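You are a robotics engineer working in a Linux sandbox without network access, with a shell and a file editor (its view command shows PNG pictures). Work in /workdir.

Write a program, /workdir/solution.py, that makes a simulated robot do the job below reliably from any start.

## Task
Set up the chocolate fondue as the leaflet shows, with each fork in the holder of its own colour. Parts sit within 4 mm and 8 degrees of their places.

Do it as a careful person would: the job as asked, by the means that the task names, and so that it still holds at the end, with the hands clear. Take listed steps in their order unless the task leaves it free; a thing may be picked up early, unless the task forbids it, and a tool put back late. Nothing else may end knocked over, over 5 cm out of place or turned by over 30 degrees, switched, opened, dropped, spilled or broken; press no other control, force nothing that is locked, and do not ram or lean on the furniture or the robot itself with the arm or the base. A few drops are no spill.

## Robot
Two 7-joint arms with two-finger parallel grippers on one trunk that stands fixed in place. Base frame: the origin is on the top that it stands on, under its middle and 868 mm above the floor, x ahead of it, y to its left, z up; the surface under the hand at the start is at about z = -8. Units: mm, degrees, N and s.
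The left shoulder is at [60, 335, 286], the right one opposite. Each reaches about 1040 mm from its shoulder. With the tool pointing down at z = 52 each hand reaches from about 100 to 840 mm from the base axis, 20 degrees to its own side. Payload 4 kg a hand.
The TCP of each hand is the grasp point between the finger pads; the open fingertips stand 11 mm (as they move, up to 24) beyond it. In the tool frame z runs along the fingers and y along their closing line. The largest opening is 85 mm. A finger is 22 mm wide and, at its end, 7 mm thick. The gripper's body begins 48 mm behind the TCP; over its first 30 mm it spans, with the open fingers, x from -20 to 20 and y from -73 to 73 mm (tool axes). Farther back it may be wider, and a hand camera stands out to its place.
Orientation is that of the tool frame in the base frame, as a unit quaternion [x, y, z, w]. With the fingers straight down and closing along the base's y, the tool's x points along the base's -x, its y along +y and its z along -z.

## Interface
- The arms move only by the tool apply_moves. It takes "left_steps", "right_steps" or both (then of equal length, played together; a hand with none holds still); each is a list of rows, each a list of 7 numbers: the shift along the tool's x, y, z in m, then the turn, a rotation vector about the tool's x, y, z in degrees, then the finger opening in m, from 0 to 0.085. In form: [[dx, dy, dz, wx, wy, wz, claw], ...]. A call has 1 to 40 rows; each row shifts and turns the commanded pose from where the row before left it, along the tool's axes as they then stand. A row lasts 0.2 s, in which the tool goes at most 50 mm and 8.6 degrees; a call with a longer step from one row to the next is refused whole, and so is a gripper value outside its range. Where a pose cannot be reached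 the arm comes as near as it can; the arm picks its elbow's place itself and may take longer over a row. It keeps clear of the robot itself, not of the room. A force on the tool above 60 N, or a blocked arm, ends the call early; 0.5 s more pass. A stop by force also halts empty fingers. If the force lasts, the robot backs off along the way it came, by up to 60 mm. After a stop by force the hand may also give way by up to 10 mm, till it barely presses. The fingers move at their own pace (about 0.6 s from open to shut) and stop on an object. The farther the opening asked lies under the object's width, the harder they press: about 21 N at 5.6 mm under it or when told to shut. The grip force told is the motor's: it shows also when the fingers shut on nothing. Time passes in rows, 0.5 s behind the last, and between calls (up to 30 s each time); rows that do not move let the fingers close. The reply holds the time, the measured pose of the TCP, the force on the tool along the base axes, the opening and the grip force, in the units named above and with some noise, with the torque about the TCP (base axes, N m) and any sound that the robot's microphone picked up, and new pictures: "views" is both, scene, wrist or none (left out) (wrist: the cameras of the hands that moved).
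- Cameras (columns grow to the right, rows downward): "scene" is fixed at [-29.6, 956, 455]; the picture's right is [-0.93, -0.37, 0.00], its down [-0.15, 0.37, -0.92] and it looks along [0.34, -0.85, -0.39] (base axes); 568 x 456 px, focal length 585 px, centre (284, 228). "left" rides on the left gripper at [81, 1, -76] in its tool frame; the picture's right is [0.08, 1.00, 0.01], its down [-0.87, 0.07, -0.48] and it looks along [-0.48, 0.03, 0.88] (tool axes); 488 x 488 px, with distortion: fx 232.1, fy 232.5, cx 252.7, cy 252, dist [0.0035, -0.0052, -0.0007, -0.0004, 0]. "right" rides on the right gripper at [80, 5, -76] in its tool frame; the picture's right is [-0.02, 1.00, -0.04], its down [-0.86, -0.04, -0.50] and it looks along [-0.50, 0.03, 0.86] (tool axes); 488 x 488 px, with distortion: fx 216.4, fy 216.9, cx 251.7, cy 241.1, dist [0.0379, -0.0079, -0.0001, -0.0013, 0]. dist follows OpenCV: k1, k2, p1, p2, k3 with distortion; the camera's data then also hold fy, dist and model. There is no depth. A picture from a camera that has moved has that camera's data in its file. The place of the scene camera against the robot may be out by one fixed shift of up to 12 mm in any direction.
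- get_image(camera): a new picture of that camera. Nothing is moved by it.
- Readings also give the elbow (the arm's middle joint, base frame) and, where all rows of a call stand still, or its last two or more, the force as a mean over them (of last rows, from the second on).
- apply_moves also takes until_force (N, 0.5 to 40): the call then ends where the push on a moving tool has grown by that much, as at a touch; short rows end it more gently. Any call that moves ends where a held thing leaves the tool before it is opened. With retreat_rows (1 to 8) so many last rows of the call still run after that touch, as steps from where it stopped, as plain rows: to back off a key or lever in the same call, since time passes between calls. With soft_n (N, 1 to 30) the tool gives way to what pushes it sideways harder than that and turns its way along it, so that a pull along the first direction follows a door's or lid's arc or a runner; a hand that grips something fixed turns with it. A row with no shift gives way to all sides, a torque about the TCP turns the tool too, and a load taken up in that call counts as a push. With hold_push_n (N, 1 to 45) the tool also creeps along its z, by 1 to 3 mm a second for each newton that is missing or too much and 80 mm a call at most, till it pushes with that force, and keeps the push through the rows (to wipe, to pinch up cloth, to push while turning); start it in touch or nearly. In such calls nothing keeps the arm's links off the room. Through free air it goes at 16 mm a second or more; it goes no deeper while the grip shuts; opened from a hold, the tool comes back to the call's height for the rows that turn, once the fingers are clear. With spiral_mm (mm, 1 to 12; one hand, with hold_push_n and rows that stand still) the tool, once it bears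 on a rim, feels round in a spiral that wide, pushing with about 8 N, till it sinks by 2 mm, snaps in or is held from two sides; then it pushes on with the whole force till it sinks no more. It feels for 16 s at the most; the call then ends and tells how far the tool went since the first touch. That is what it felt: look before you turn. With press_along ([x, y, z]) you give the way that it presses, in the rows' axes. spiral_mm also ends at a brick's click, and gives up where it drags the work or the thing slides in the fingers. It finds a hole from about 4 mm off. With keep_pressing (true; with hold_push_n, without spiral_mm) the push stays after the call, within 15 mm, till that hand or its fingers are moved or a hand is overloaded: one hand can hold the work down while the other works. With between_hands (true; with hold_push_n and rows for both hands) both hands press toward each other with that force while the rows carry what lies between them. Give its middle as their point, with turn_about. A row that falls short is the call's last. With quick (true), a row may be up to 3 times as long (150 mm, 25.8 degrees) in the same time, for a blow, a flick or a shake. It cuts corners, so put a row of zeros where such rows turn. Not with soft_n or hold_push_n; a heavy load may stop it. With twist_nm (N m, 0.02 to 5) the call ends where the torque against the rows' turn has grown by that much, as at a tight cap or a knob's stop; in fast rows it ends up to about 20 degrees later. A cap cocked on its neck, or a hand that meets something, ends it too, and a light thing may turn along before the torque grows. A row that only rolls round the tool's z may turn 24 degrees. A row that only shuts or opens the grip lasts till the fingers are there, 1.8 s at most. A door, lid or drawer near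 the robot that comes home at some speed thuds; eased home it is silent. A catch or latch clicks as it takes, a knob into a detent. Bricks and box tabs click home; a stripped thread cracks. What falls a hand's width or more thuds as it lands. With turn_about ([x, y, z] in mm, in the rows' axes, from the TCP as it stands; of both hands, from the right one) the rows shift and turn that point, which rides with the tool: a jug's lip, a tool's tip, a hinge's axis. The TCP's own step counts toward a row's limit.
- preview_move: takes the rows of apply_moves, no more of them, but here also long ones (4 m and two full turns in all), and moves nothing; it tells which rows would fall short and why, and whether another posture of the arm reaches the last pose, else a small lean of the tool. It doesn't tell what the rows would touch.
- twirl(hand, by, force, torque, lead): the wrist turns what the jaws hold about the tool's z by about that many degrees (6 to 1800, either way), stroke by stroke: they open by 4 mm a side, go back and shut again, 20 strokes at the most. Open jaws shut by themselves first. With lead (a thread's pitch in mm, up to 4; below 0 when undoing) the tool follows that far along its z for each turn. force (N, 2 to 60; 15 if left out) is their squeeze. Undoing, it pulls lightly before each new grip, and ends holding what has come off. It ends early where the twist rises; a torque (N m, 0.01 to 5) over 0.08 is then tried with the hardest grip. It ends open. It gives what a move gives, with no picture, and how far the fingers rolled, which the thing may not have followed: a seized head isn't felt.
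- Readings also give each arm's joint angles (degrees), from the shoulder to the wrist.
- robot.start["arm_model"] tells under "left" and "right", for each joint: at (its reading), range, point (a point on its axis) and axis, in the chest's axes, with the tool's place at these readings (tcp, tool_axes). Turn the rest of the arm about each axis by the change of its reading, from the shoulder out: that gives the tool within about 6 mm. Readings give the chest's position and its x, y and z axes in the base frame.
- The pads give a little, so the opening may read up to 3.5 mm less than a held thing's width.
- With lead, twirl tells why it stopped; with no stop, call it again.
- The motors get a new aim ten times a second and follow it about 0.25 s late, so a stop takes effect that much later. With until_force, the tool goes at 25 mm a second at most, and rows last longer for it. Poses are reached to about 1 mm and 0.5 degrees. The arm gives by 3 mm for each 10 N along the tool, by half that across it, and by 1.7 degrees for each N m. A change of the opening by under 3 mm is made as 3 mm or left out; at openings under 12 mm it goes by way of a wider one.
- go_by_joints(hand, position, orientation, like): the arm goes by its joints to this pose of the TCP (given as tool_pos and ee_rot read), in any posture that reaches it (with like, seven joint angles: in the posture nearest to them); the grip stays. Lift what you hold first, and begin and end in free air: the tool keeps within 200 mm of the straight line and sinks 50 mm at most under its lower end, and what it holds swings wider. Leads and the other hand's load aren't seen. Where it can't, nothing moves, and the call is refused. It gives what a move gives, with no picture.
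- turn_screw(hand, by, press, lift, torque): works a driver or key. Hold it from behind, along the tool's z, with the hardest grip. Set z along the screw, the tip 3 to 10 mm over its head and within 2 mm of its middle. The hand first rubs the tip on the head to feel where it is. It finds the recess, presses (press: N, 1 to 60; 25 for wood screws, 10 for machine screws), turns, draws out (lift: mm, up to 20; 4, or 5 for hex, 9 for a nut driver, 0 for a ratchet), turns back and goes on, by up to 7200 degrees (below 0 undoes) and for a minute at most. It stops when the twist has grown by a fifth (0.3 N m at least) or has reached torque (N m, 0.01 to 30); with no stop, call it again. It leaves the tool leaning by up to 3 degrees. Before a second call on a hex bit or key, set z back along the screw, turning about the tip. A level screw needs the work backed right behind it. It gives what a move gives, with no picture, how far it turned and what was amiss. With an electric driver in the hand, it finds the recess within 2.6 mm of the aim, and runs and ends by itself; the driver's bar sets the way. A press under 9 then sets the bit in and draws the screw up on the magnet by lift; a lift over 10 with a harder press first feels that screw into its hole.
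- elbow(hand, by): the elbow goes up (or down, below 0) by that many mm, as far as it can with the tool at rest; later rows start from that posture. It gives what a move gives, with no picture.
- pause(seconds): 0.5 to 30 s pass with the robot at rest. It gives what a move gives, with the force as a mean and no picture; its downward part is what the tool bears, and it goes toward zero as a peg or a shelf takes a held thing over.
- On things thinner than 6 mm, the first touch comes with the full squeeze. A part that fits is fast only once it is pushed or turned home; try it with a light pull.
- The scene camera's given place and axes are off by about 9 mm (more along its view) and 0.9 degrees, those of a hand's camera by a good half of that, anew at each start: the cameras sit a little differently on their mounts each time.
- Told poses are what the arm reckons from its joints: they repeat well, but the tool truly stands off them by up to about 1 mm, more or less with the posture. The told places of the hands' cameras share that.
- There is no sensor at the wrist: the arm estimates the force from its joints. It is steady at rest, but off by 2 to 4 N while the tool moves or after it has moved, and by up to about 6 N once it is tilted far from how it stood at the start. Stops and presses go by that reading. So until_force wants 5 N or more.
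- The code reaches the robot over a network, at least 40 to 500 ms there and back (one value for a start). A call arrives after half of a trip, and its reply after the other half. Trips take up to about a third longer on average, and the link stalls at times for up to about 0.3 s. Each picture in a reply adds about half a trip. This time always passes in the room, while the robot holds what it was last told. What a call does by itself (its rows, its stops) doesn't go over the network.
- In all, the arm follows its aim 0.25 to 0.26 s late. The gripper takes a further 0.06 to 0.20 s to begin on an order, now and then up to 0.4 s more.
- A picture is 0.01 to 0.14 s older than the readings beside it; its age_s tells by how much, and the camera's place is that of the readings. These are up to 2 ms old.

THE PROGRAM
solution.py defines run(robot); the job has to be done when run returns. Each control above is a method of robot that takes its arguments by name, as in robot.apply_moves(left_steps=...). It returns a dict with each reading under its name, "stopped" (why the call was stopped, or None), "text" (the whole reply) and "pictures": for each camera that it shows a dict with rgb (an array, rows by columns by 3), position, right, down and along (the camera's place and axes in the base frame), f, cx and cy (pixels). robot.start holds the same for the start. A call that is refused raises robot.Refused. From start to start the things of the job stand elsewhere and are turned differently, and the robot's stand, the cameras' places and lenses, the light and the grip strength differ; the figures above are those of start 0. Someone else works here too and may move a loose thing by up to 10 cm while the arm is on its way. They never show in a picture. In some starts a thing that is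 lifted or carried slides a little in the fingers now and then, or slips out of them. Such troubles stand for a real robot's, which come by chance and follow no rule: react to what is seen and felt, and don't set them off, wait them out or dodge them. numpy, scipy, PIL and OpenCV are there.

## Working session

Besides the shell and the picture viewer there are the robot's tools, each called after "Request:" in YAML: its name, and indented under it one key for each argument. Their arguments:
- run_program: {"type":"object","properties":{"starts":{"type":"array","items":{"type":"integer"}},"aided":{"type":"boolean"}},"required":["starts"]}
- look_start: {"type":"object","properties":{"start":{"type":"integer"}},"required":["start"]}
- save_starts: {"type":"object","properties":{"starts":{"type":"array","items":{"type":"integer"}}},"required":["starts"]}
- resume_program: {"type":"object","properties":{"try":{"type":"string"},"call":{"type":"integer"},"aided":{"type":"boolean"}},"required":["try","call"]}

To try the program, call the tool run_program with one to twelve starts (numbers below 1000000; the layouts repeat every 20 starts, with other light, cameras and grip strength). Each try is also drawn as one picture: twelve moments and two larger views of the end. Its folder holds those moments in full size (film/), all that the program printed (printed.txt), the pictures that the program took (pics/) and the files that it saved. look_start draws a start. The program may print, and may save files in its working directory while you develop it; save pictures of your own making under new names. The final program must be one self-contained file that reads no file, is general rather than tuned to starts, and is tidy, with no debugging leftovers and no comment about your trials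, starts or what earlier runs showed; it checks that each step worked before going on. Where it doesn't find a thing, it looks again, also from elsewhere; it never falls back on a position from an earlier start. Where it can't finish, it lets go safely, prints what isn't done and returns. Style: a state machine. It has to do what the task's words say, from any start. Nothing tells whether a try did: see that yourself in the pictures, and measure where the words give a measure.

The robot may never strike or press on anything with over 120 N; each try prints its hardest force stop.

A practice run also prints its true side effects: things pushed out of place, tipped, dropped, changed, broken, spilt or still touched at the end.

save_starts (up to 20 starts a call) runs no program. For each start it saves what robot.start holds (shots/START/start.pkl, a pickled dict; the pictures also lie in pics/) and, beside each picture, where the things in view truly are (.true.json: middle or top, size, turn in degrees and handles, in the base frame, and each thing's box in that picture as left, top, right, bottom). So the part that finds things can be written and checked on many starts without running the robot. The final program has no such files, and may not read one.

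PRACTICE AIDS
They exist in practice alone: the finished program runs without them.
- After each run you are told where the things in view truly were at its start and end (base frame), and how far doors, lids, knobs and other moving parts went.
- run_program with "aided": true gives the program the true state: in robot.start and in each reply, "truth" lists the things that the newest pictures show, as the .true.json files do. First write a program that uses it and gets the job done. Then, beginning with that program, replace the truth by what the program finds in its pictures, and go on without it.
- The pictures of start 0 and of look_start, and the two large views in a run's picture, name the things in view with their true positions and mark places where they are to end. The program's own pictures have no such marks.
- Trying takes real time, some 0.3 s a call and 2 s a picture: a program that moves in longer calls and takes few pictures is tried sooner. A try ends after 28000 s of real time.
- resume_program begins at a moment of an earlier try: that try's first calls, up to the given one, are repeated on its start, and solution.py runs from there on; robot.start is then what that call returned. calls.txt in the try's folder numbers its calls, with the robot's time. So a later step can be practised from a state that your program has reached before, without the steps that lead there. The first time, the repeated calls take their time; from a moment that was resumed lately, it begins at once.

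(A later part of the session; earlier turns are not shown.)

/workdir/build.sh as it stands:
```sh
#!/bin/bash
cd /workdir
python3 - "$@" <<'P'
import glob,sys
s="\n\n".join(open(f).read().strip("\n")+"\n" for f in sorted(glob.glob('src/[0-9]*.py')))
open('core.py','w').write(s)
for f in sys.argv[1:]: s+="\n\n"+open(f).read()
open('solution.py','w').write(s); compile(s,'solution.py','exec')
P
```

Request:
run_program:
  starts: [2,22,42,20,36,25,40,61]
  aided: true

```text
start 2: the program ran to its end; ended at 546 s after 213 calls; force stops 0; side effects: none; picture: runs/038_start2/film.png
truly, at the start (base frame, mm): burner cup middle [217.0, 314.0, 15.0], turned -118.0 degrees; fuel paste tub middle [254.0, 547.0, 19.0], turned 75.0 degrees; flame ring middle [225.0, 437.0, 12.0], turned -139.0 degrees; iron leg middle [268.0, 307.0, 51.0], turned 104.0 degrees; iron leg middle [339.0, 324.0, 51.0], turned -35.0 degrees; iron leg middle [375.0, 297.0, 51.0], turned 120.0 degrees; pot ring middle [347.0, 422.0, 18.0], turned -86.0 degrees; chocolate pot middle [397.0, -228.0, 36.0], turned 64.0 degrees; green dipping fork middle [256.0, -76.0, 78.0], turned -86.0 degrees; red dipping fork middle [260.0, -135.0, 78.0], turned -86.0 degrees; blue dipping fork middle [264.0, -193.0, 78.0], turned -86.0 degrees; yellow dipping fork middle [269.0, -252.0, 78.0], turned -86.0 degrees; granite base middle [296.0, 124.0, 31.0], turned -86.0 degrees; leaflet middle [579.0, 85.0, 123.0], turned -88.0 degrees; fondue board middle [315.0, 125.0, 16.0], turned -86.0 degrees; nutcracker lever middle [649.0, 450.0, 216.0], turned to -0.0 degrees (shut 0.0, open 62.0)
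truly, at the end (base frame, mm): burner cup middle [295.0, 123.0, 33.0], turned -100.0 degrees; fuel paste tub middle [296.0, 123.0, 41.0], turned 157.0 degrees; flame ring middle [225.0, 437.0, 12.0], turned -139.0 degrees; iron leg middle [268.0, 307.0, 51.0], turned 104.0 degrees; iron leg middle [339.0, 324.0, 51.0], turned -35.0 degrees; iron leg middle [375.0, 297.0, 51.0], turned 120.0 degrees; pot ring middle [347.0, 422.0, 18.0], turned -86.0 degrees; chocolate pot middle [397.0, -228.0, 36.0], turned 64.0 degrees; green dipping fork middle [256.0, -76.0, 78.0], turned -86.0 degrees; red dipping fork middle [260.0, -135.0, 78.0], turned -86.0 degrees; blue dipping fork middle [264.0, -193.0, 78.0], turned -86.0 degrees; yellow dipping fork middle [269.0, -252.0, 78.0], turned -86.0 degrees; juice glass middle [229.0, 630.0, 31.0], turned 94.0 degrees; orange half middle [332.0, 806.0, 21.0], turned 94.0 degrees; orange half middle [337.0, 727.0, 21.0], turned 94.0 degrees
truly, parts that move: nutcracker lever turns from 0 (shut) to 62 (open) degrees: -0 at the start, -0 to -0 on the way, -0 at the end; citrus press lever turns from 0 (shut) to 65 (open) degrees: -0 at the start, -0 to -0 on the way, -0 at the end; nut mill crank turns from 0 (shut) to 360 (open) degrees: 0 at the start, 0 to 0 on the way, 0 at the end; oat flaker crank turns from 0 (shut) to 360 (open) degrees: 0 at the start, 0 to 0 on the way, 0 at the end
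Not done: flame ring, leg 1, leg 2, leg 3, pot ring, pot, red fork, ye

start 22: the program ran to its end; ended at 605 s after 214 calls; force stops 0; side effects: none; picture: runs/038_start22/film.png
truly, at the start (base frame, mm): burner cup middle [217.0, 314.0, 15.0], turned -118.0 degrees; fuel paste tub middle [254.0, 547.0, 19.0], turned 75.0 degrees; flame ring middle [225.0, 437.0, 12.0], turned -139.0 degrees; iron leg middle [268.0, 307.0, 51.0], turned 104.0 degrees; iron leg middle [339.0, 324.0, 51.0], turned -35.0 degrees; iron leg middle [375.0, 297.0, 51.0], turned 120.0 degrees; pot ring middle [347.0, 422.0, 18.0], turned -86.0 degrees; chocolate pot middle [397.0, -228.0, 36.0], turned 64.0 degrees; green dipping fork middle [256.0, -76.0, 78.0], turned -86.0 degrees; red dipping fork middle [260.0, -135.0, 78.0], turned -86.0 degrees; blue dipping fork middle [264.0, -193.0, 78.0], turned -86.0 degrees; yellow dipping fork middle [269.0, -252.0, 78.0], turned -86.0 degrees; nutcracker lever middle [649.0, 450.0, 216.0], turned to -0.0 degrees (shut 0.0, open 62.0); citrus press lever middle [631.0, 699.0, 315.0], turned to -0.0 degrees (shut 0.0, open 65.0); leaflet middle [579.0, 85.0, 123.0], turned -88.0 degrees; granite base middle [296.0, 124.0, 31.0], turned -86.0 degrees
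truly, at the end (base frame, mm): burner cup middle [296.0, 123.0, 33.0], turned -101.0 degrees; fuel paste tub middle [295.0, 123.0, 41.0], turned 113.0 degrees; flame ring middle [225.0, 437.0, 12.0], turned -139.0 degrees; iron leg middle [268.0, 307.0, 51.0], turned 104.0 degrees; iron leg middle [339.0, 324.0, 51.0], turned -35.0 degrees; iron leg middle [375.0, 297.0, 51.0], turned 120.0 degrees; pot ring middle [347.0, 422.0, 18.0], turned -86.0 degrees; chocolate pot middle [397.0, -228.0, 36.0], turned 64.0 degrees; green dipping fork middle [256.0, -76.0, 78.0], turned -86.0 degrees; red dipping fork middle [260.0, -135.0, 78.0], turned -86.0 degrees; blue dipping fork middle [264.0, -193.0, 78.0], turned -86.0 degrees; yellow dipping fork middle [269.0, -252.0, 78.0], turned -86.0 degrees; juice glass middle [229.0, 630.0, 31.0], turned 94.0 degrees; raclette pan middle [124.0, 925.0, 1.0], turned 4.0 degrees
truly, parts that move: nutcracker lever turns from 0 (shut) to 62 (open) degrees: -0 at the start, -0 to -0 on the way, -0 at the end; citrus press lever turns from 0 (shut) to 65 (open) degrees: -0 at the start, -0 to -0 on the way, -0 at the end; linen drawer slides from 0 (shut) to 361 (open) mm: 0 at the start, 0 to 0 on the way, 0 at the end; fondue fork drawer slides from 0 (shut) to 361 (open) mm: 0 at the start, 0 to 0 on the way, 0 at the end; oat flaker crank turns from 0 (shut) to 360 (open) degrees: 0 at the start, 0 to 0 on the way, 0 at the end
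Not done: flame ring, leg 1, leg 2, leg 3, pot ring, pot, red fork, ye

start 42: the program ran to its end; ended at 1093 s after 359 calls; force stops 0; side effects: none; picture: runs/038_start42/film.png
truly, at the start (base frame, mm): burner cup middle [217.0, 314.0, 15.0], turned -118.0 degrees; fuel paste tub middle [254.0, 547.0, 19.0], turned 75.0 degrees; flame ring middle [225.0, 437.0, 12.0], turned -139.0 degrees; iron leg middle [268.0, 307.0, 51.0], turned 104.0 degrees; iron leg middle [339.0, 324.0, 51.0], turned -35.0 degrees; iron leg middle [375.0, 297.0, 51.0], turned 120.0 degrees; pot ring middle [347.0, 422.0, 18.0], turned -86.0 degrees; chocolate pot middle [397.0, -228.0, 36.0], turned 64.0 degrees; green dipping fork middle [256.0, -76.0, 78.0], turned -86.0 degrees; red dipping fork middle [260.0, -135.0, 78.0], turned -86.0 degrees; blue dipping fork middle [264.0, -193.0, 78.0], turned -86.0 degrees; yellow dipping fork middle [269.0, -252.0, 78.0], turned -86.0 degrees; citrus press lever middle [631.0, 699.0, 315.0], turned to -0.0 degrees (shut 0.0, open 65.0); nutcracker lever middle [649.0, 450.0, 216.0], turned to -0.0 degrees (shut 0.0, open 62.0); leaflet middle [579.0, 85.0, 123.0], turned -88.0 degrees; orange half middle [343.0, 649.0, 21.0], turned 94.0 degrees
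truly, at the end (base frame, mm): burner cup middle [295.0, 124.0, 33.0], turned -100.0 degrees; fuel paste tub middle [296.0, 123.0, 41.0], turned -19.0 degrees; flame ring middle [225.0, 437.0, 12.0], turned -139.0 degrees; iron leg middle [268.0, 307.0, 51.0], turned 104.0 degrees; iron leg middle [339.0, 324.0, 51.0], turned -35.0 degrees; iron leg middle [375.0, 297.0, 51.0], turned 120.0 degrees; pot ring middle [347.0, 422.0, 18.0], turned -86.0 degrees; chocolate pot middle [397.0, -228.0, 36.0], turned 64.0 degrees; green dipping fork middle [256.0, -76.0, 78.0], turned -86.0 degrees; red dipping fork middle [260.0, -135.0, 78.0], turned -86.0 degrees; blue dipping fork middle [264.0, -193.0, 78.0], turned -86.0 degrees; yellow dipping fork middle [269.0, -252.0, 78.0], turned -86.0 degrees; juice glass middle [229.0, 630.0, 31.0], turned 94.0 degrees
truly, parts that move: citrus press lever turns from 0 (shut) to 65 (open) degrees: -0 at the start, -0 to -0 on the way, -0 at the end; nutcracker lever turns from 0 (shut) to 62 (open) degrees: -0 at the start, -0 to -0 on the way, -0 at the end; nut mill crank turns from 0 (shut) to 360 (open) degrees: 0 at the start, 0 to 0 on the way, 0 at the end; oat flaker crank turns from 0 (shut) to 360 (open) degrees: 0 at the start, 0 to 0 on the way, 0 at the end
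Not done: flame ring, leg 1, leg 2, leg 3, pot ring, pot, red fork, ye

start 20: the program ran to its end; ended at 749 s after 332 calls; force stops 0; side effects: none; picture: runs/038_start20/film.png
truly, at the start (base frame, mm): burner cup middle [225.0, 268.0, 16.0], turned 160.0 degrees; fuel paste tub middle [269.0, 489.0, 20.0], turned 49.0 degrees; flame ring middle [203.0, 465.0, 13.0], turned -59.0 degrees; iron leg middle [261.0, 240.0, 53.0], turned -100.0 degrees; iron leg middle [313.0, 238.0, 53.0], turned -110.0 degrees; iron leg middle [378.0, 233.0, 53.0], turned -121.0 degrees; pot ring middle [318.0, 389.0, 19.0], turned 20.0 degrees; chocolate pot middle [452.0, -234.0, 37.0], turned 86.0 degrees; green dipping fork middle [241.0, -126.0, 80.0], turned 170.0 degrees; red dipping fork middle [244.0, -185.0, 80.0], turned -87.0 degrees; blue dipping fork middle [248.0, -244.0, 80.0], turned -87.0 degrees; yellow dipping fork middle [251.0, -303.0, 80.0], turned -87.0 degrees; nutcracker lever middle [639.0, 396.0, 211.0], turned to -0.0 degrees (shut 0.0, open 62.0); citrus press lever middle [630.0, 646.0, 332.0], turned to -0.0 degrees (shut 0.0, open 65.0); leaflet middle [586.0, 79.0, 124.0], turned -89.0 degrees; granite base middle [283.0, 75.0, 32.0], turned -87.0 degrees
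truly, at the end (base frame, mm): burner cup middle [283.0, 76.0, 34.0], turned 148.0 degrees; fuel paste tub middle [273.0, 554.0, 12.0], turned 3.0 degrees; flame ring middle [203.0, 465.0, 13.0], turned -59.0 degrees; iron leg middle [261.0, 240.0, 53.0], turned -100.0 degrees; iron leg middle [313.0, 238.0, 53.0], turned -110.0 degrees; iron leg middle [378.0, 233.0, 53.0], turned -121.0 degrees; pot ring middle [318.0, 389.0, 19.0], turned 20.0 degrees; chocolate pot middle [452.0, -234.0, 37.0], turned 86.0 degrees; green dipping fork middle [241.0, -125.0, 80.0], turned 170.0 degrees; red dipping fork middle [244.0, -185.0, 80.0], turned -87.0 degrees; blue dipping fork middle [248.0, -244.0, 80.0], turned -87.0 degrees; yellow dipping fork middle [251.0, -303.0, 80.0], turned -87.0 degrees; juice glass middle [217.0, 682.0, 33.0], turned 93.0 degrees; orange half middle [328.0, 757.0, 22.0], turned 93.0 degrees
truly, parts that move: nutcracker lever turns from 0 (shut) to 62 (open) degrees: -0 at the start, -0 to -0 on the way, -0 at the end; citrus press lever turns from 0 (shut) to 65 (open) degrees: -0 at the start, -0 to -0 on the way, -0 at the end; nut mill crank turns from 0 (shut) to 360 (open) degrees: 0 at the start, 0 to 0 on the way, 0 at the end; oat flaker crank turns from 0 (shut) to 360 (open) degrees: 0 at the start, 0 to 0 on the way, 0 at the end
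fuel tub: neither hand could get hold of it
fuel tub: neither hand could get hold of it
fuel tub: neither hand could get hold of it
fuel tub: neither hand could get hold of it
fuel tub: neither hand could get hold of it
fuel tub: neither hand could get hold of it
fuel tub: neither hand could get hold of it
fuel tub: neither hand could get hold of it
Not done: fuel tub, flame ring, leg 1, leg 2, leg 3, pot ring, pot, re

start 36: the program ran to its end; ended at 569 s after 223 calls; force stops 0; side effects: none; picture: runs/038_start36/film.png
truly, at the start (base frame, mm): burner cup middle [267.0, 338.0, 19.0], turned -81.0 degrees; fuel paste tub middle [258.0, 454.0, 23.0], turned -176.0 degrees; flame ring middle [323.0, 432.0, 16.0], turned -33.0 degrees; iron leg middle [289.0, 209.0, 55.0], turned 61.0 degrees; iron leg middle [353.0, 198.0, 55.0], turned 106.0 degrees; iron leg middle [417.0, 229.0, 55.0], turned -142.0 degrees; pot ring middle [382.0, 332.0, 22.0], turned -41.0 degrees; chocolate pot middle [452.0, -314.0, 40.0], turned 12.0 degrees; green dipping fork middle [255.0, -153.0, 82.0], turned -90.0 degrees; red dipping fork middle [255.0, -211.0, 82.0], turned -90.0 degrees; blue dipping fork middle [255.0, -269.0, 82.0], turned -90.0 degrees; yellow dipping fork middle [254.0, -327.0, 82.0], turned -90.0 degrees; citrus press lever middle [690.0, 589.0, 331.0], turned to -0.0 degrees (shut 0.0, open 65.0); nutcracker lever middle [680.0, 339.0, 200.0], turned to -0.0 degrees (shut 0.0, open 62.0); granite base middle [309.0, 41.0, 35.0], turned -90.0 degrees; leaflet middle [581.0, 41.0, 128.0], turned -89.0 degrees
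truly, at the end (base frame, mm): burner cup middle [310.0, 40.0, 37.0], turned 23.0 degrees; fuel paste tub middle [309.0, 41.0, 45.0], turned 62.0 degrees; flame ring middle [323.0, 432.0, 16.0], turned -33.0 degrees; iron leg middle [289.0, 209.0, 55.0], turned 61.0 degrees; iron leg middle [353.0, 198.0, 55.0], turned 106.0 degrees; iron leg middle [417.0, 229.0, 55.0], turned -142.0 degrees; pot ring middle [382.0, 332.0, 22.0], turned -41.0 degrees; chocolate pot middle [452.0, -314.0, 40.0], turned 12.0 degrees; green dipping fork middle [255.0, -153.0, 82.0], turned -90.0 degrees; red dipping fork middle [255.0, -211.0, 82.0], turned -90.0 degrees; blue dipping fork middle [255.0, -269.0, 82.0], turned -90.0 degrees; yellow dipping fork middle [254.0, -327.0, 82.0], turned -90.0 degrees
truly, parts that move: citrus press lever turns from 0 (shut) to 65 (open) degrees: -0 at the start, -0 to -0 on the way, -0 at the end; nutcracker lever turns from 0 (shut) to 62 (open) degrees: -0 at the start, -0 to -0 on the way, -0 at the end; oat flaker crank turns from 0 (shut) to 360 (open) degrees: 0 at the start, 0 to 0 on the way, 0 at the end
Not done: flame ring, leg 1, leg 2, leg 3, pot ring, pot, red fork, ye

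start 25: the program ran to its end; ended at 550 s after 213 calls; force stops 0; side effects: none; picture: runs/038_start25/film.png
truly, at the start (base frame, mm): burner cup middle [251.0, 148.0, 14.0], turned 70.0 degrees; fuel paste tub middle [318.0, 362.0, 18.0], turned 116.0 degrees; flame ring middle [247.0, 299.0, 11.0], turned 31.0 degrees; iron leg middle [321.0, 154.0, 49.0], turned -142.0 degrees; iron leg middle [369.0, 132.0, 49.0], turned 76.0 degrees; iron leg middle [394.0, 118.0, 49.0], turned 79.0 degrees; pot ring middle [394.0, 247.0, 17.0], turned -96.0 degrees; chocolate pot middle [302.0, -430.0, 34.0], turned -47.0 degrees; green dipping fork middle [226.0, -208.0, 75.0], turned -96.0 degrees; red dipping fork middle [220.0, -264.0, 75.0], turned -96.0 degrees; blue dipping fork middle [215.0, -320.0, 75.0], turned -96.0 degrees; yellow dipping fork middle [209.0, -377.0, 75.0], turned -96.0 degrees; nutcracker lever middle [693.0, 235.0, 192.0], turned to -0.0 degrees (shut 0.0, open 62.0); citrus press lever middle [729.0, 483.0, 333.0], turned to -0.0 degrees (shut 0.0, open 65.0); leaflet middle [600.0, -60.0, 123.0], turned -108.0 degrees; orange half middle [431.0, 478.0, 22.0], turned 84.0 degrees
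truly, at the end (base frame, mm): burner cup middle [297.0, -26.0, 31.0], turned 49.0 degrees; fuel paste tub middle [297.0, -28.0, 39.0], turned 131.0 degrees; flame ring middle [247.0, 299.0, 11.0], turned 31.0 degrees; iron leg middle [321.0, 154.0, 49.0], turned -142.0 degrees; iron leg middle [369.0, 132.0, 49.0], turned 76.0 degrees; iron leg middle [394.0, 118.0, 49.0], turned 79.0 degrees; pot ring middle [394.0, 247.0, 17.0], turned -96.0 degrees; chocolate pot middle [302.0, -430.0, 34.0], turned -47.0 degrees; green dipping fork middle [226.0, -208.0, 75.0], turned -96.0 degrees; red dipping fork middle [220.0, -264.0, 75.0], turned -96.0 degrees; blue dipping fork middle [215.0, -320.0, 75.0], turned -96.0 degrees; yellow dipping fork middle [209.0, -377.0, 75.0], turned -96.0 degrees
truly, parts that move: nutcracker lever turns from 0 (shut) to 62 (open) degrees: -0 at the start, -0 to -0 on the way, -0 at the end; citrus press lever turns from 0 (shut) to 65 (open) degrees: -0 at the start, -0 to -0 on the way, -0 at the end; oat flaker crank turns from 0 (shut) to 360 (open) degrees: 0 at the start, 0 to 0 on the way, 0 at the end
Not done: flame ring, leg 1, leg 2, leg 3, pot ring, pot, red fork, ye

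start 40: the program ran to its end; ended at 631 s after 224 calls; force stops 0; side effects: none; picture: runs/038_start40/film.png
truly, at the start (base frame, mm): burner cup middle [225.0, 268.0, 16.0], turned 160.0 degrees; fuel paste tub middle [269.0, 489.0, 20.0], turned 49.0 degrees; flame ring middle [203.0, 465.0, 13.0], turned -59.0 degrees; iron leg middle [261.0, 240.0, 53.0], turned -100.0 degrees; iron leg middle [313.0, 238.0, 53.0], turned -110.0 degrees; iron leg middle [378.0, 233.0, 53.0], turned -121.0 degrees; pot ring middle [318.0, 389.0, 19.0], turned 20.0 degrees; chocolate pot middle [452.0, -234.0, 37.0], turned 86.0 degrees; green dipping fork middle [241.0, -126.0, 80.0], turned 170.0 degrees; red dipping fork middle [244.0, -185.0, 80.0], turned -87.0 degrees; blue dipping fork middle [248.0, -244.0, 80.0], turned -87.0 degrees; yellow dipping fork middle [251.0, -303.0, 80.0], turned -87.0 degrees; citrus press lever middle [630.0, 646.0, 332.0], turned to -0.0 degrees (shut 0.0, open 65.0); orange half middle [338.0, 599.0, 22.0], turned 93.0 degrees; orange half middle [333.0, 678.0, 22.0], turned 93.0 degrees; breakfast board middle [334.0, 667.0, -2.0], turned 93.0 degrees
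truly, at the end (base frame, mm): burner cup middle [283.0, 75.0, 34.0], turned 177.0 degrees; fuel paste tub middle [284.0, 75.0, 42.0], turned -83.0 degrees; flame ring middle [203.0, 465.0, 13.0], turned -59.0 degrees; iron leg middle [261.0, 240.0, 53.0], turned -100.0 degrees; iron leg middle [313.0, 238.0, 53.0], turned -110.0 degrees; iron leg middle [378.0, 233.0, 53.0], turned -121.0 degrees; pot ring middle [318.0, 389.0, 19.0], turned 20.0 degrees; chocolate pot middle [452.0, -234.0, 37.0], turned 86.0 degrees; green dipping fork middle [241.0, -125.0, 80.0], turned 170.0 degrees; red dipping fork middle [244.0, -185.0, 80.0], turned -87.0 degrees; blue dipping fork middle [248.0, -244.0, 80.0], turned -87.0 degrees; yellow dipping fork middle [251.0, -303.0, 80.0], turned -87.0 degrees; juice glass middle [217.0, 682.0, 33.0], turned 93.0 degrees; orange half middle [328.0, 757.0, 22.0], turned 93.0 degrees
truly, parts that move: citrus press lever turns from 0 (shut) to 65 (open) degrees: -0 at the start, -0 to -0 on the way, -0 at the end; nutcracker lever turns from 0 (shut) to 62 (open) degrees: -0 at the start, -0 to -0 on the way, -0 at the end; nut mill crank turns from 0 (shut) to 360 (open) degrees: 0 at the start, 0 to 0 on the way, 0 at the end; oat flaker crank turns from 0 (shut) to 360 (open) degrees: 0 at the start, 0 to 0 on the way, 0 at the end
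Not done: flame ring, leg 1, leg 2, leg 3, pot ring, pot, red fork, ye

start 61: the program ran to its end; ended at 512 s after 178 calls; force stops 0; side effects: none; picture: runs/038_start61/film.png
truly, at the start (base frame, mm): burner cup middle [207.0, 242.0, 15.0], turned 83.0 degrees; fuel paste tub middle [203.0, 497.0, 13.0], turned 36.0 degrees; flame ring middle [191.0, 373.0, 11.0], turned 109.0 degrees; iron leg middle [261.0, 229.0, 51.0], turned -85.0 degrees; iron leg middle [314.0, 234.0, 51.0], turned -143.0 degrees; iron leg middle [366.0, 220.0, 51.0], turned -175.0 degrees; pot ring middle [312.0, 370.0, 18.0], turned 128.0 degrees; chocolate pot middle [345.0, -201.0, 35.0], turned -21.0 degrees; green dipping fork middle [237.0, -138.0, 77.0], turned -85.0 degrees; red dipping fork middle [242.0, -196.0, 77.0], turned 99.0 degrees; blue dipping fork middle [248.0, -254.0, 77.0], turned -85.0 degrees; yellow dipping fork middle [253.0, -312.0, 77.0], turned -85.0 degrees; citrus press lever middle [595.0, 642.0, 317.0], turned to -0.0 degrees (shut 0.0, open 65.0); nutcracker lever middle [612.0, 393.0, 195.0], turned to -0.0 degrees (shut 0.0, open 62.0); leaflet middle [569.0, 93.0, 123.0], turned -83.0 degrees; granite base middle [272.0, 60.0, 30.0], turned -85.0 degrees
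truly, at the end (base frame, mm): fuel paste tub middle [272.0, 60.0, 40.0], turned -67.0 degrees; flame ring middle [191.0, 373.0, 11.0], turned 109.0 degrees; iron leg middle [261.0, 229.0, 51.0], turned -85.0 degrees; iron leg middle [314.0, 234.0, 51.0], turned -143.0 degrees; iron leg middle [366.0, 220.0, 51.0], turned -175.0 degrees; pot ring middle [312.0, 370.0, 18.0], turned 128.0 degrees; chocolate pot middle [345.0, -201.0, 35.0], turned -21.0 degrees; green dipping fork middle [237.0, -138.0, 77.0], turned -85.0 degrees; red dipping fork middle [242.0, -196.0, 77.0], turned 99.0 degrees; blue dipping fork middle [248.0, -254.0, 77.0], turned -85.0 degrees; yellow dipping fork middle [253.0, -312.0, 77.0], turned -85.0 degrees; juice glass middle [185.0, 665.0, 31.0], turned 95.0 degrees; orange half middle [293.0, 746.0, 20.0], turned 95.0 degrees; raclette pan middle [278.0, 875.0, 1.0], turned 5.0 degrees
truly, parts that move: citrus press lever turns from 0 (shut) to 65 (open) degrees: -0 at the start, -0 to -0 on the way, -0 at the end; nutcracker lever turns from 0 (shut) to 62 (open) degrees: -0 at the start, -0 to -0 on the way, -0 at the end; linen drawer slides from 0 (shut) to 361 (open) mm: 0 at the start, 0 to 0 on the way, 0 at the end; fondue fork drawer slides from 0 (shut) to 361 (open) mm: 0 at the start, 0 to 0 on the way, 0 at the end; oat flaker crank turns from 0 (shut) to 360 (open) degrees: 0 at the start, 0 to 0 on the way, 0 at the end
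burner cup: it slipped out of the fingers
Not done: flame ring, leg 1, leg 2, leg 3, pot ring, pot, red fork, ye
```

```bash
cd /workdir && grep -H "plan REST fuel" runs/038_*/log.txt | cut -c10-150; ./build.sh && awk 'length>120' solution.py; diff final_035.py solution.py
```

```text
start2/log.txt:  plan REST fuel tub left [-71 -20 0] held [0 -70 180] open 65 cost 35.8 place [385.1 521.3 22.2] lean 90.0 yaw -85.9
start2/log.txt:  plan REST fuel tub right [-85 -50 0] held [0 40 0] open 54 cost 44.7 place [298.3 -101.2 1.8] lean 0.0 yaw -175.9
start22/log.txt:  plan REST fuel tub left [-66 -20 0] held [0 -70 180] open 65 cost 31.9 place [386.6 522.1 22.0] lean 90.0 yaw -86.0
start22/log.txt:  plan REST fuel tub right [-74 -38 19] held [15 50 0] open 54 cost 64.9 place [399.0 -124.7 1.5] lean 0.0 yaw -116.0
start25/log.txt:  plan REST fuel tub right [-100 -20 0] held [0 -70 180] open 63 cost 19.7 place [379.8 -323.5 21.3] lean 90.0 yaw 84.3
start25/log.txt:  plan REST fuel tub right [-96 30 -0] held [-180 -60 0] open 63 cost 40.5 place [241.9 194.8 1.8] lean 0.0 yaw -5.8
start36/log.txt:  plan REST fuel tub right [-101 -30 -0] held [0 -60 180] open 64 cost 25.2 place [427.2 393.4 26.6] lean 90.0 yaw 89.7
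start36/log.txt:  plan REST fuel tub left [-271 -39 -0] held [0 50 0] open 64 cost 53.2 place [231.5 263.1 6.4] lean 0.0 yaw 59.7
start40/log.txt:  plan REST fuel tub left [-267 1 30] held [30 90 0] open 48 cost 59.9 place [348.1 -134.3 23.9] lean 90.0 yaw 63.5
start40/log.txt:  plan REST fuel tub right [-87 29 -0] held [-180 -60 0] open 65 cost 43.8 place [183.9 386.1 3.3] lean 0.0 yaw 153.5
656a657,664
> def key_share(kind, pose, views, unseen):
>     """The share of a part's key points that show their paint.  Paint on its top shows only from that side."""
>     name, points, _ = kind.key
>     if points[:, 2].min() >= kind.height:
>         views = [view for view in views if unit(view.pose.p - pose(kind.height * UP)) @ pose.axis > 0.25]
>     return np.mean(paint_at(views, name, pose(points), unseen))
> 
> 
659,662c667,668
<     if kind.key:
<         name, points, share = kind.key
<         if paint_at(views, name, found.pose(points), unseen=1).mean() < share * (0.4 if found.support > 0.78 else 1):
<             return False
---
>     if kind.key and key_share(kind, found.pose, views, 1) < kind.key[2] * (0.4 if found.support > 0.78 else 1):
>         return False
694a701,707
>     def key_at(self, pose):
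>         if not self.kind.key or self.kind.key[2] < 0:
>             return 0
>         points = pose(self.kind.key[1])
>         views = [view for view, clear in zip(self.views, self.clear) if view.sample(clear, points).mean() > 0.5]
>         return key_share(self.kind, pose, views, 0.5)
> 
748,749c761,762
< def fit_fallen(likeness, space):
<     """The likeliest fit of a part in any posture."""
---
> def fit_fallen(likeness, space, hints):
>     """The likeliest fit of a part in any posture.  The poses among the hints are tried too."""
751c764
<     guesses, rated = fallen_poses(likeness, space), [(0.0, Fit(Pose(np.zeros(3))))]
---
>     guesses, rated = [*hints, *fallen_poses(likeness, space)], [(0.0, Fit(Pose(np.zeros(3))))]
759c772
<                 rated.append((found.support + likeness(middle, axis)[0] / 3, found))
---
>                 rated.append((found.support + likeness(middle, axis)[0] / 3 + likeness.key_at(found.pose) / 5, found))
1101c1114,1117
<     """Ways to hold a fallen part with the corners of the pads, which reach a little beyond its axis."""
---
>     """Ways to hold a fallen part with the corners of the pads, which reach a little beyond its axis.
> 
>     One that is about as high as wide can also be taken by its ends.
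>     """
1106c1122
<     reaches = {min(11, grip.width / 2 + d) for d in (5, -2, -3.2)}
---
>     reaches = {min(most, grip.width / 2 + d) for most, d in ((11, 5), (11, -2), (5, -3.2))}
1112a1129,1132
>     if 0.7 < kind.height / grip.width < 1:
>         for yaw, aside in product(around(36), (0, -5, 5, -10, 10)):
>             R = spin(yaw) @ turn([90, 0, 0])
>             yield 12 + abs(aside), Pose(kind.middle - R @ [aside, 0, tip_reach(kind.height) - 5], R)
1336c1356,1357
<             heights = np.where((x < 0) & (beside > 39) & (y > 0), 42, heights)
---
>             heights = np.where((x < 0) & (beside > 39) & (y > 34), 3, heights)
>             heights = np.where((x < 0) & (np.hypot((76 - beside).clip(0), (84 - y).clip(0)) < 37), 42, heights)
1560c1581
<     def find_fallen(self, kind, views, centre, half):
---
>     def find_fallen(self, kind, views, centre, half, hints=()):
1570c1591
<         return fit_fallen(Likeness(kind, views, [holders, *self.parts()], terrain), space[in_reach])
---
>         return fit_fallen(Likeness(kind, views, [holders, *self.glass, *self.parts()], terrain), space[in_reach], hints)
1596c1617
<                 fallen = self.find_fallen(item.kind, views, item.middle, 110)
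---
>                 fallen = self.find_fallen(item.kind, views, item.middle, 110, [item.pose])
```

```bash
cd /workdir && ./build.sh && cp solution.py final_039.py && rm -rf src_v10 && cp -r src src_v10 && wc -l solution.py && python3 -c "import ast;ast.parse(open('solution.py').read())" && grep -n "open(\|np.load\|np.save\|imwrite\|pickle" solution.py | head; ls
```

```text
2005 solution.py
base.pkl
bases_mean.pkl
body.py
build.sh
cal.pkl
col.pkl
consts.txt
core.py
data.py
dev.py
dims.py
drop.py
e027.txt
e031.txt
ed.py
endchk.py
ends_031.png
ends_035.png
exp1.py
exp10.py
exp2.py
exp3.py
exp4.py
exp5.py
exp6.py
exp7.py
exp8.py
exp9.py
final_027.py
final_031.py
final_035.py
final_039.py
fits.pkl
fo.py
fs.py
fx.pkl
id0.pkl
id1.pkl
known20.pkl
known22.pkl
known25.pkl
known27.pkl
known28.pkl
known30.pkl
lf.sh
lg.py
lg.sh
lib0.py
lv.sh
m2.py
m3.py
m4.py
m5.py
meas.py
mont.py
mv.py
o1.txt
o2.txt
off.py
pics
potchk.py
remeasure.py
rep.py
rp.py
runs
sh.py
shots
solution.py
src
src_v1
src_v10
src_v2
src_v3
src_v4
src_v5
src_v6
src_v7
src_v8
src_v9
ss.py
start0
sv.py
t1.py
t10.py
t11.py
t12.py
t13.py
t14.py
t15.py
t16.py
t17.py
t18.py
t19.py
t2.py
t20.py
t21.py
t22.py
t23.py
t24.py
t25.py
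t26.py
t27.py
t28.py
t29.py
t3.py
t30.py
t31.py
t31b.py
t32.py
t33.py
t34.py
t35.py
t36.py
t37.py
t38.py
t39.py
t4.py
t40.py
t41.py
t42.py
t43.py
t44.py
t45.pkl
t45.py
t46.py
t47.py
t48.pkl
t48.py
t48b.py
t49.py
t5.py
t50.py
t51.py
t52.py
t53.py
t54.py
t6.py
t60.py
t61.py
t62.py
t63.py
t64.py
t65.py
t66.py
t67.py
t68.py
t7.py
t8.py
t9.py
tk.py
truth.pkl
tt.py
v
vis0.py
w13.pkl
```

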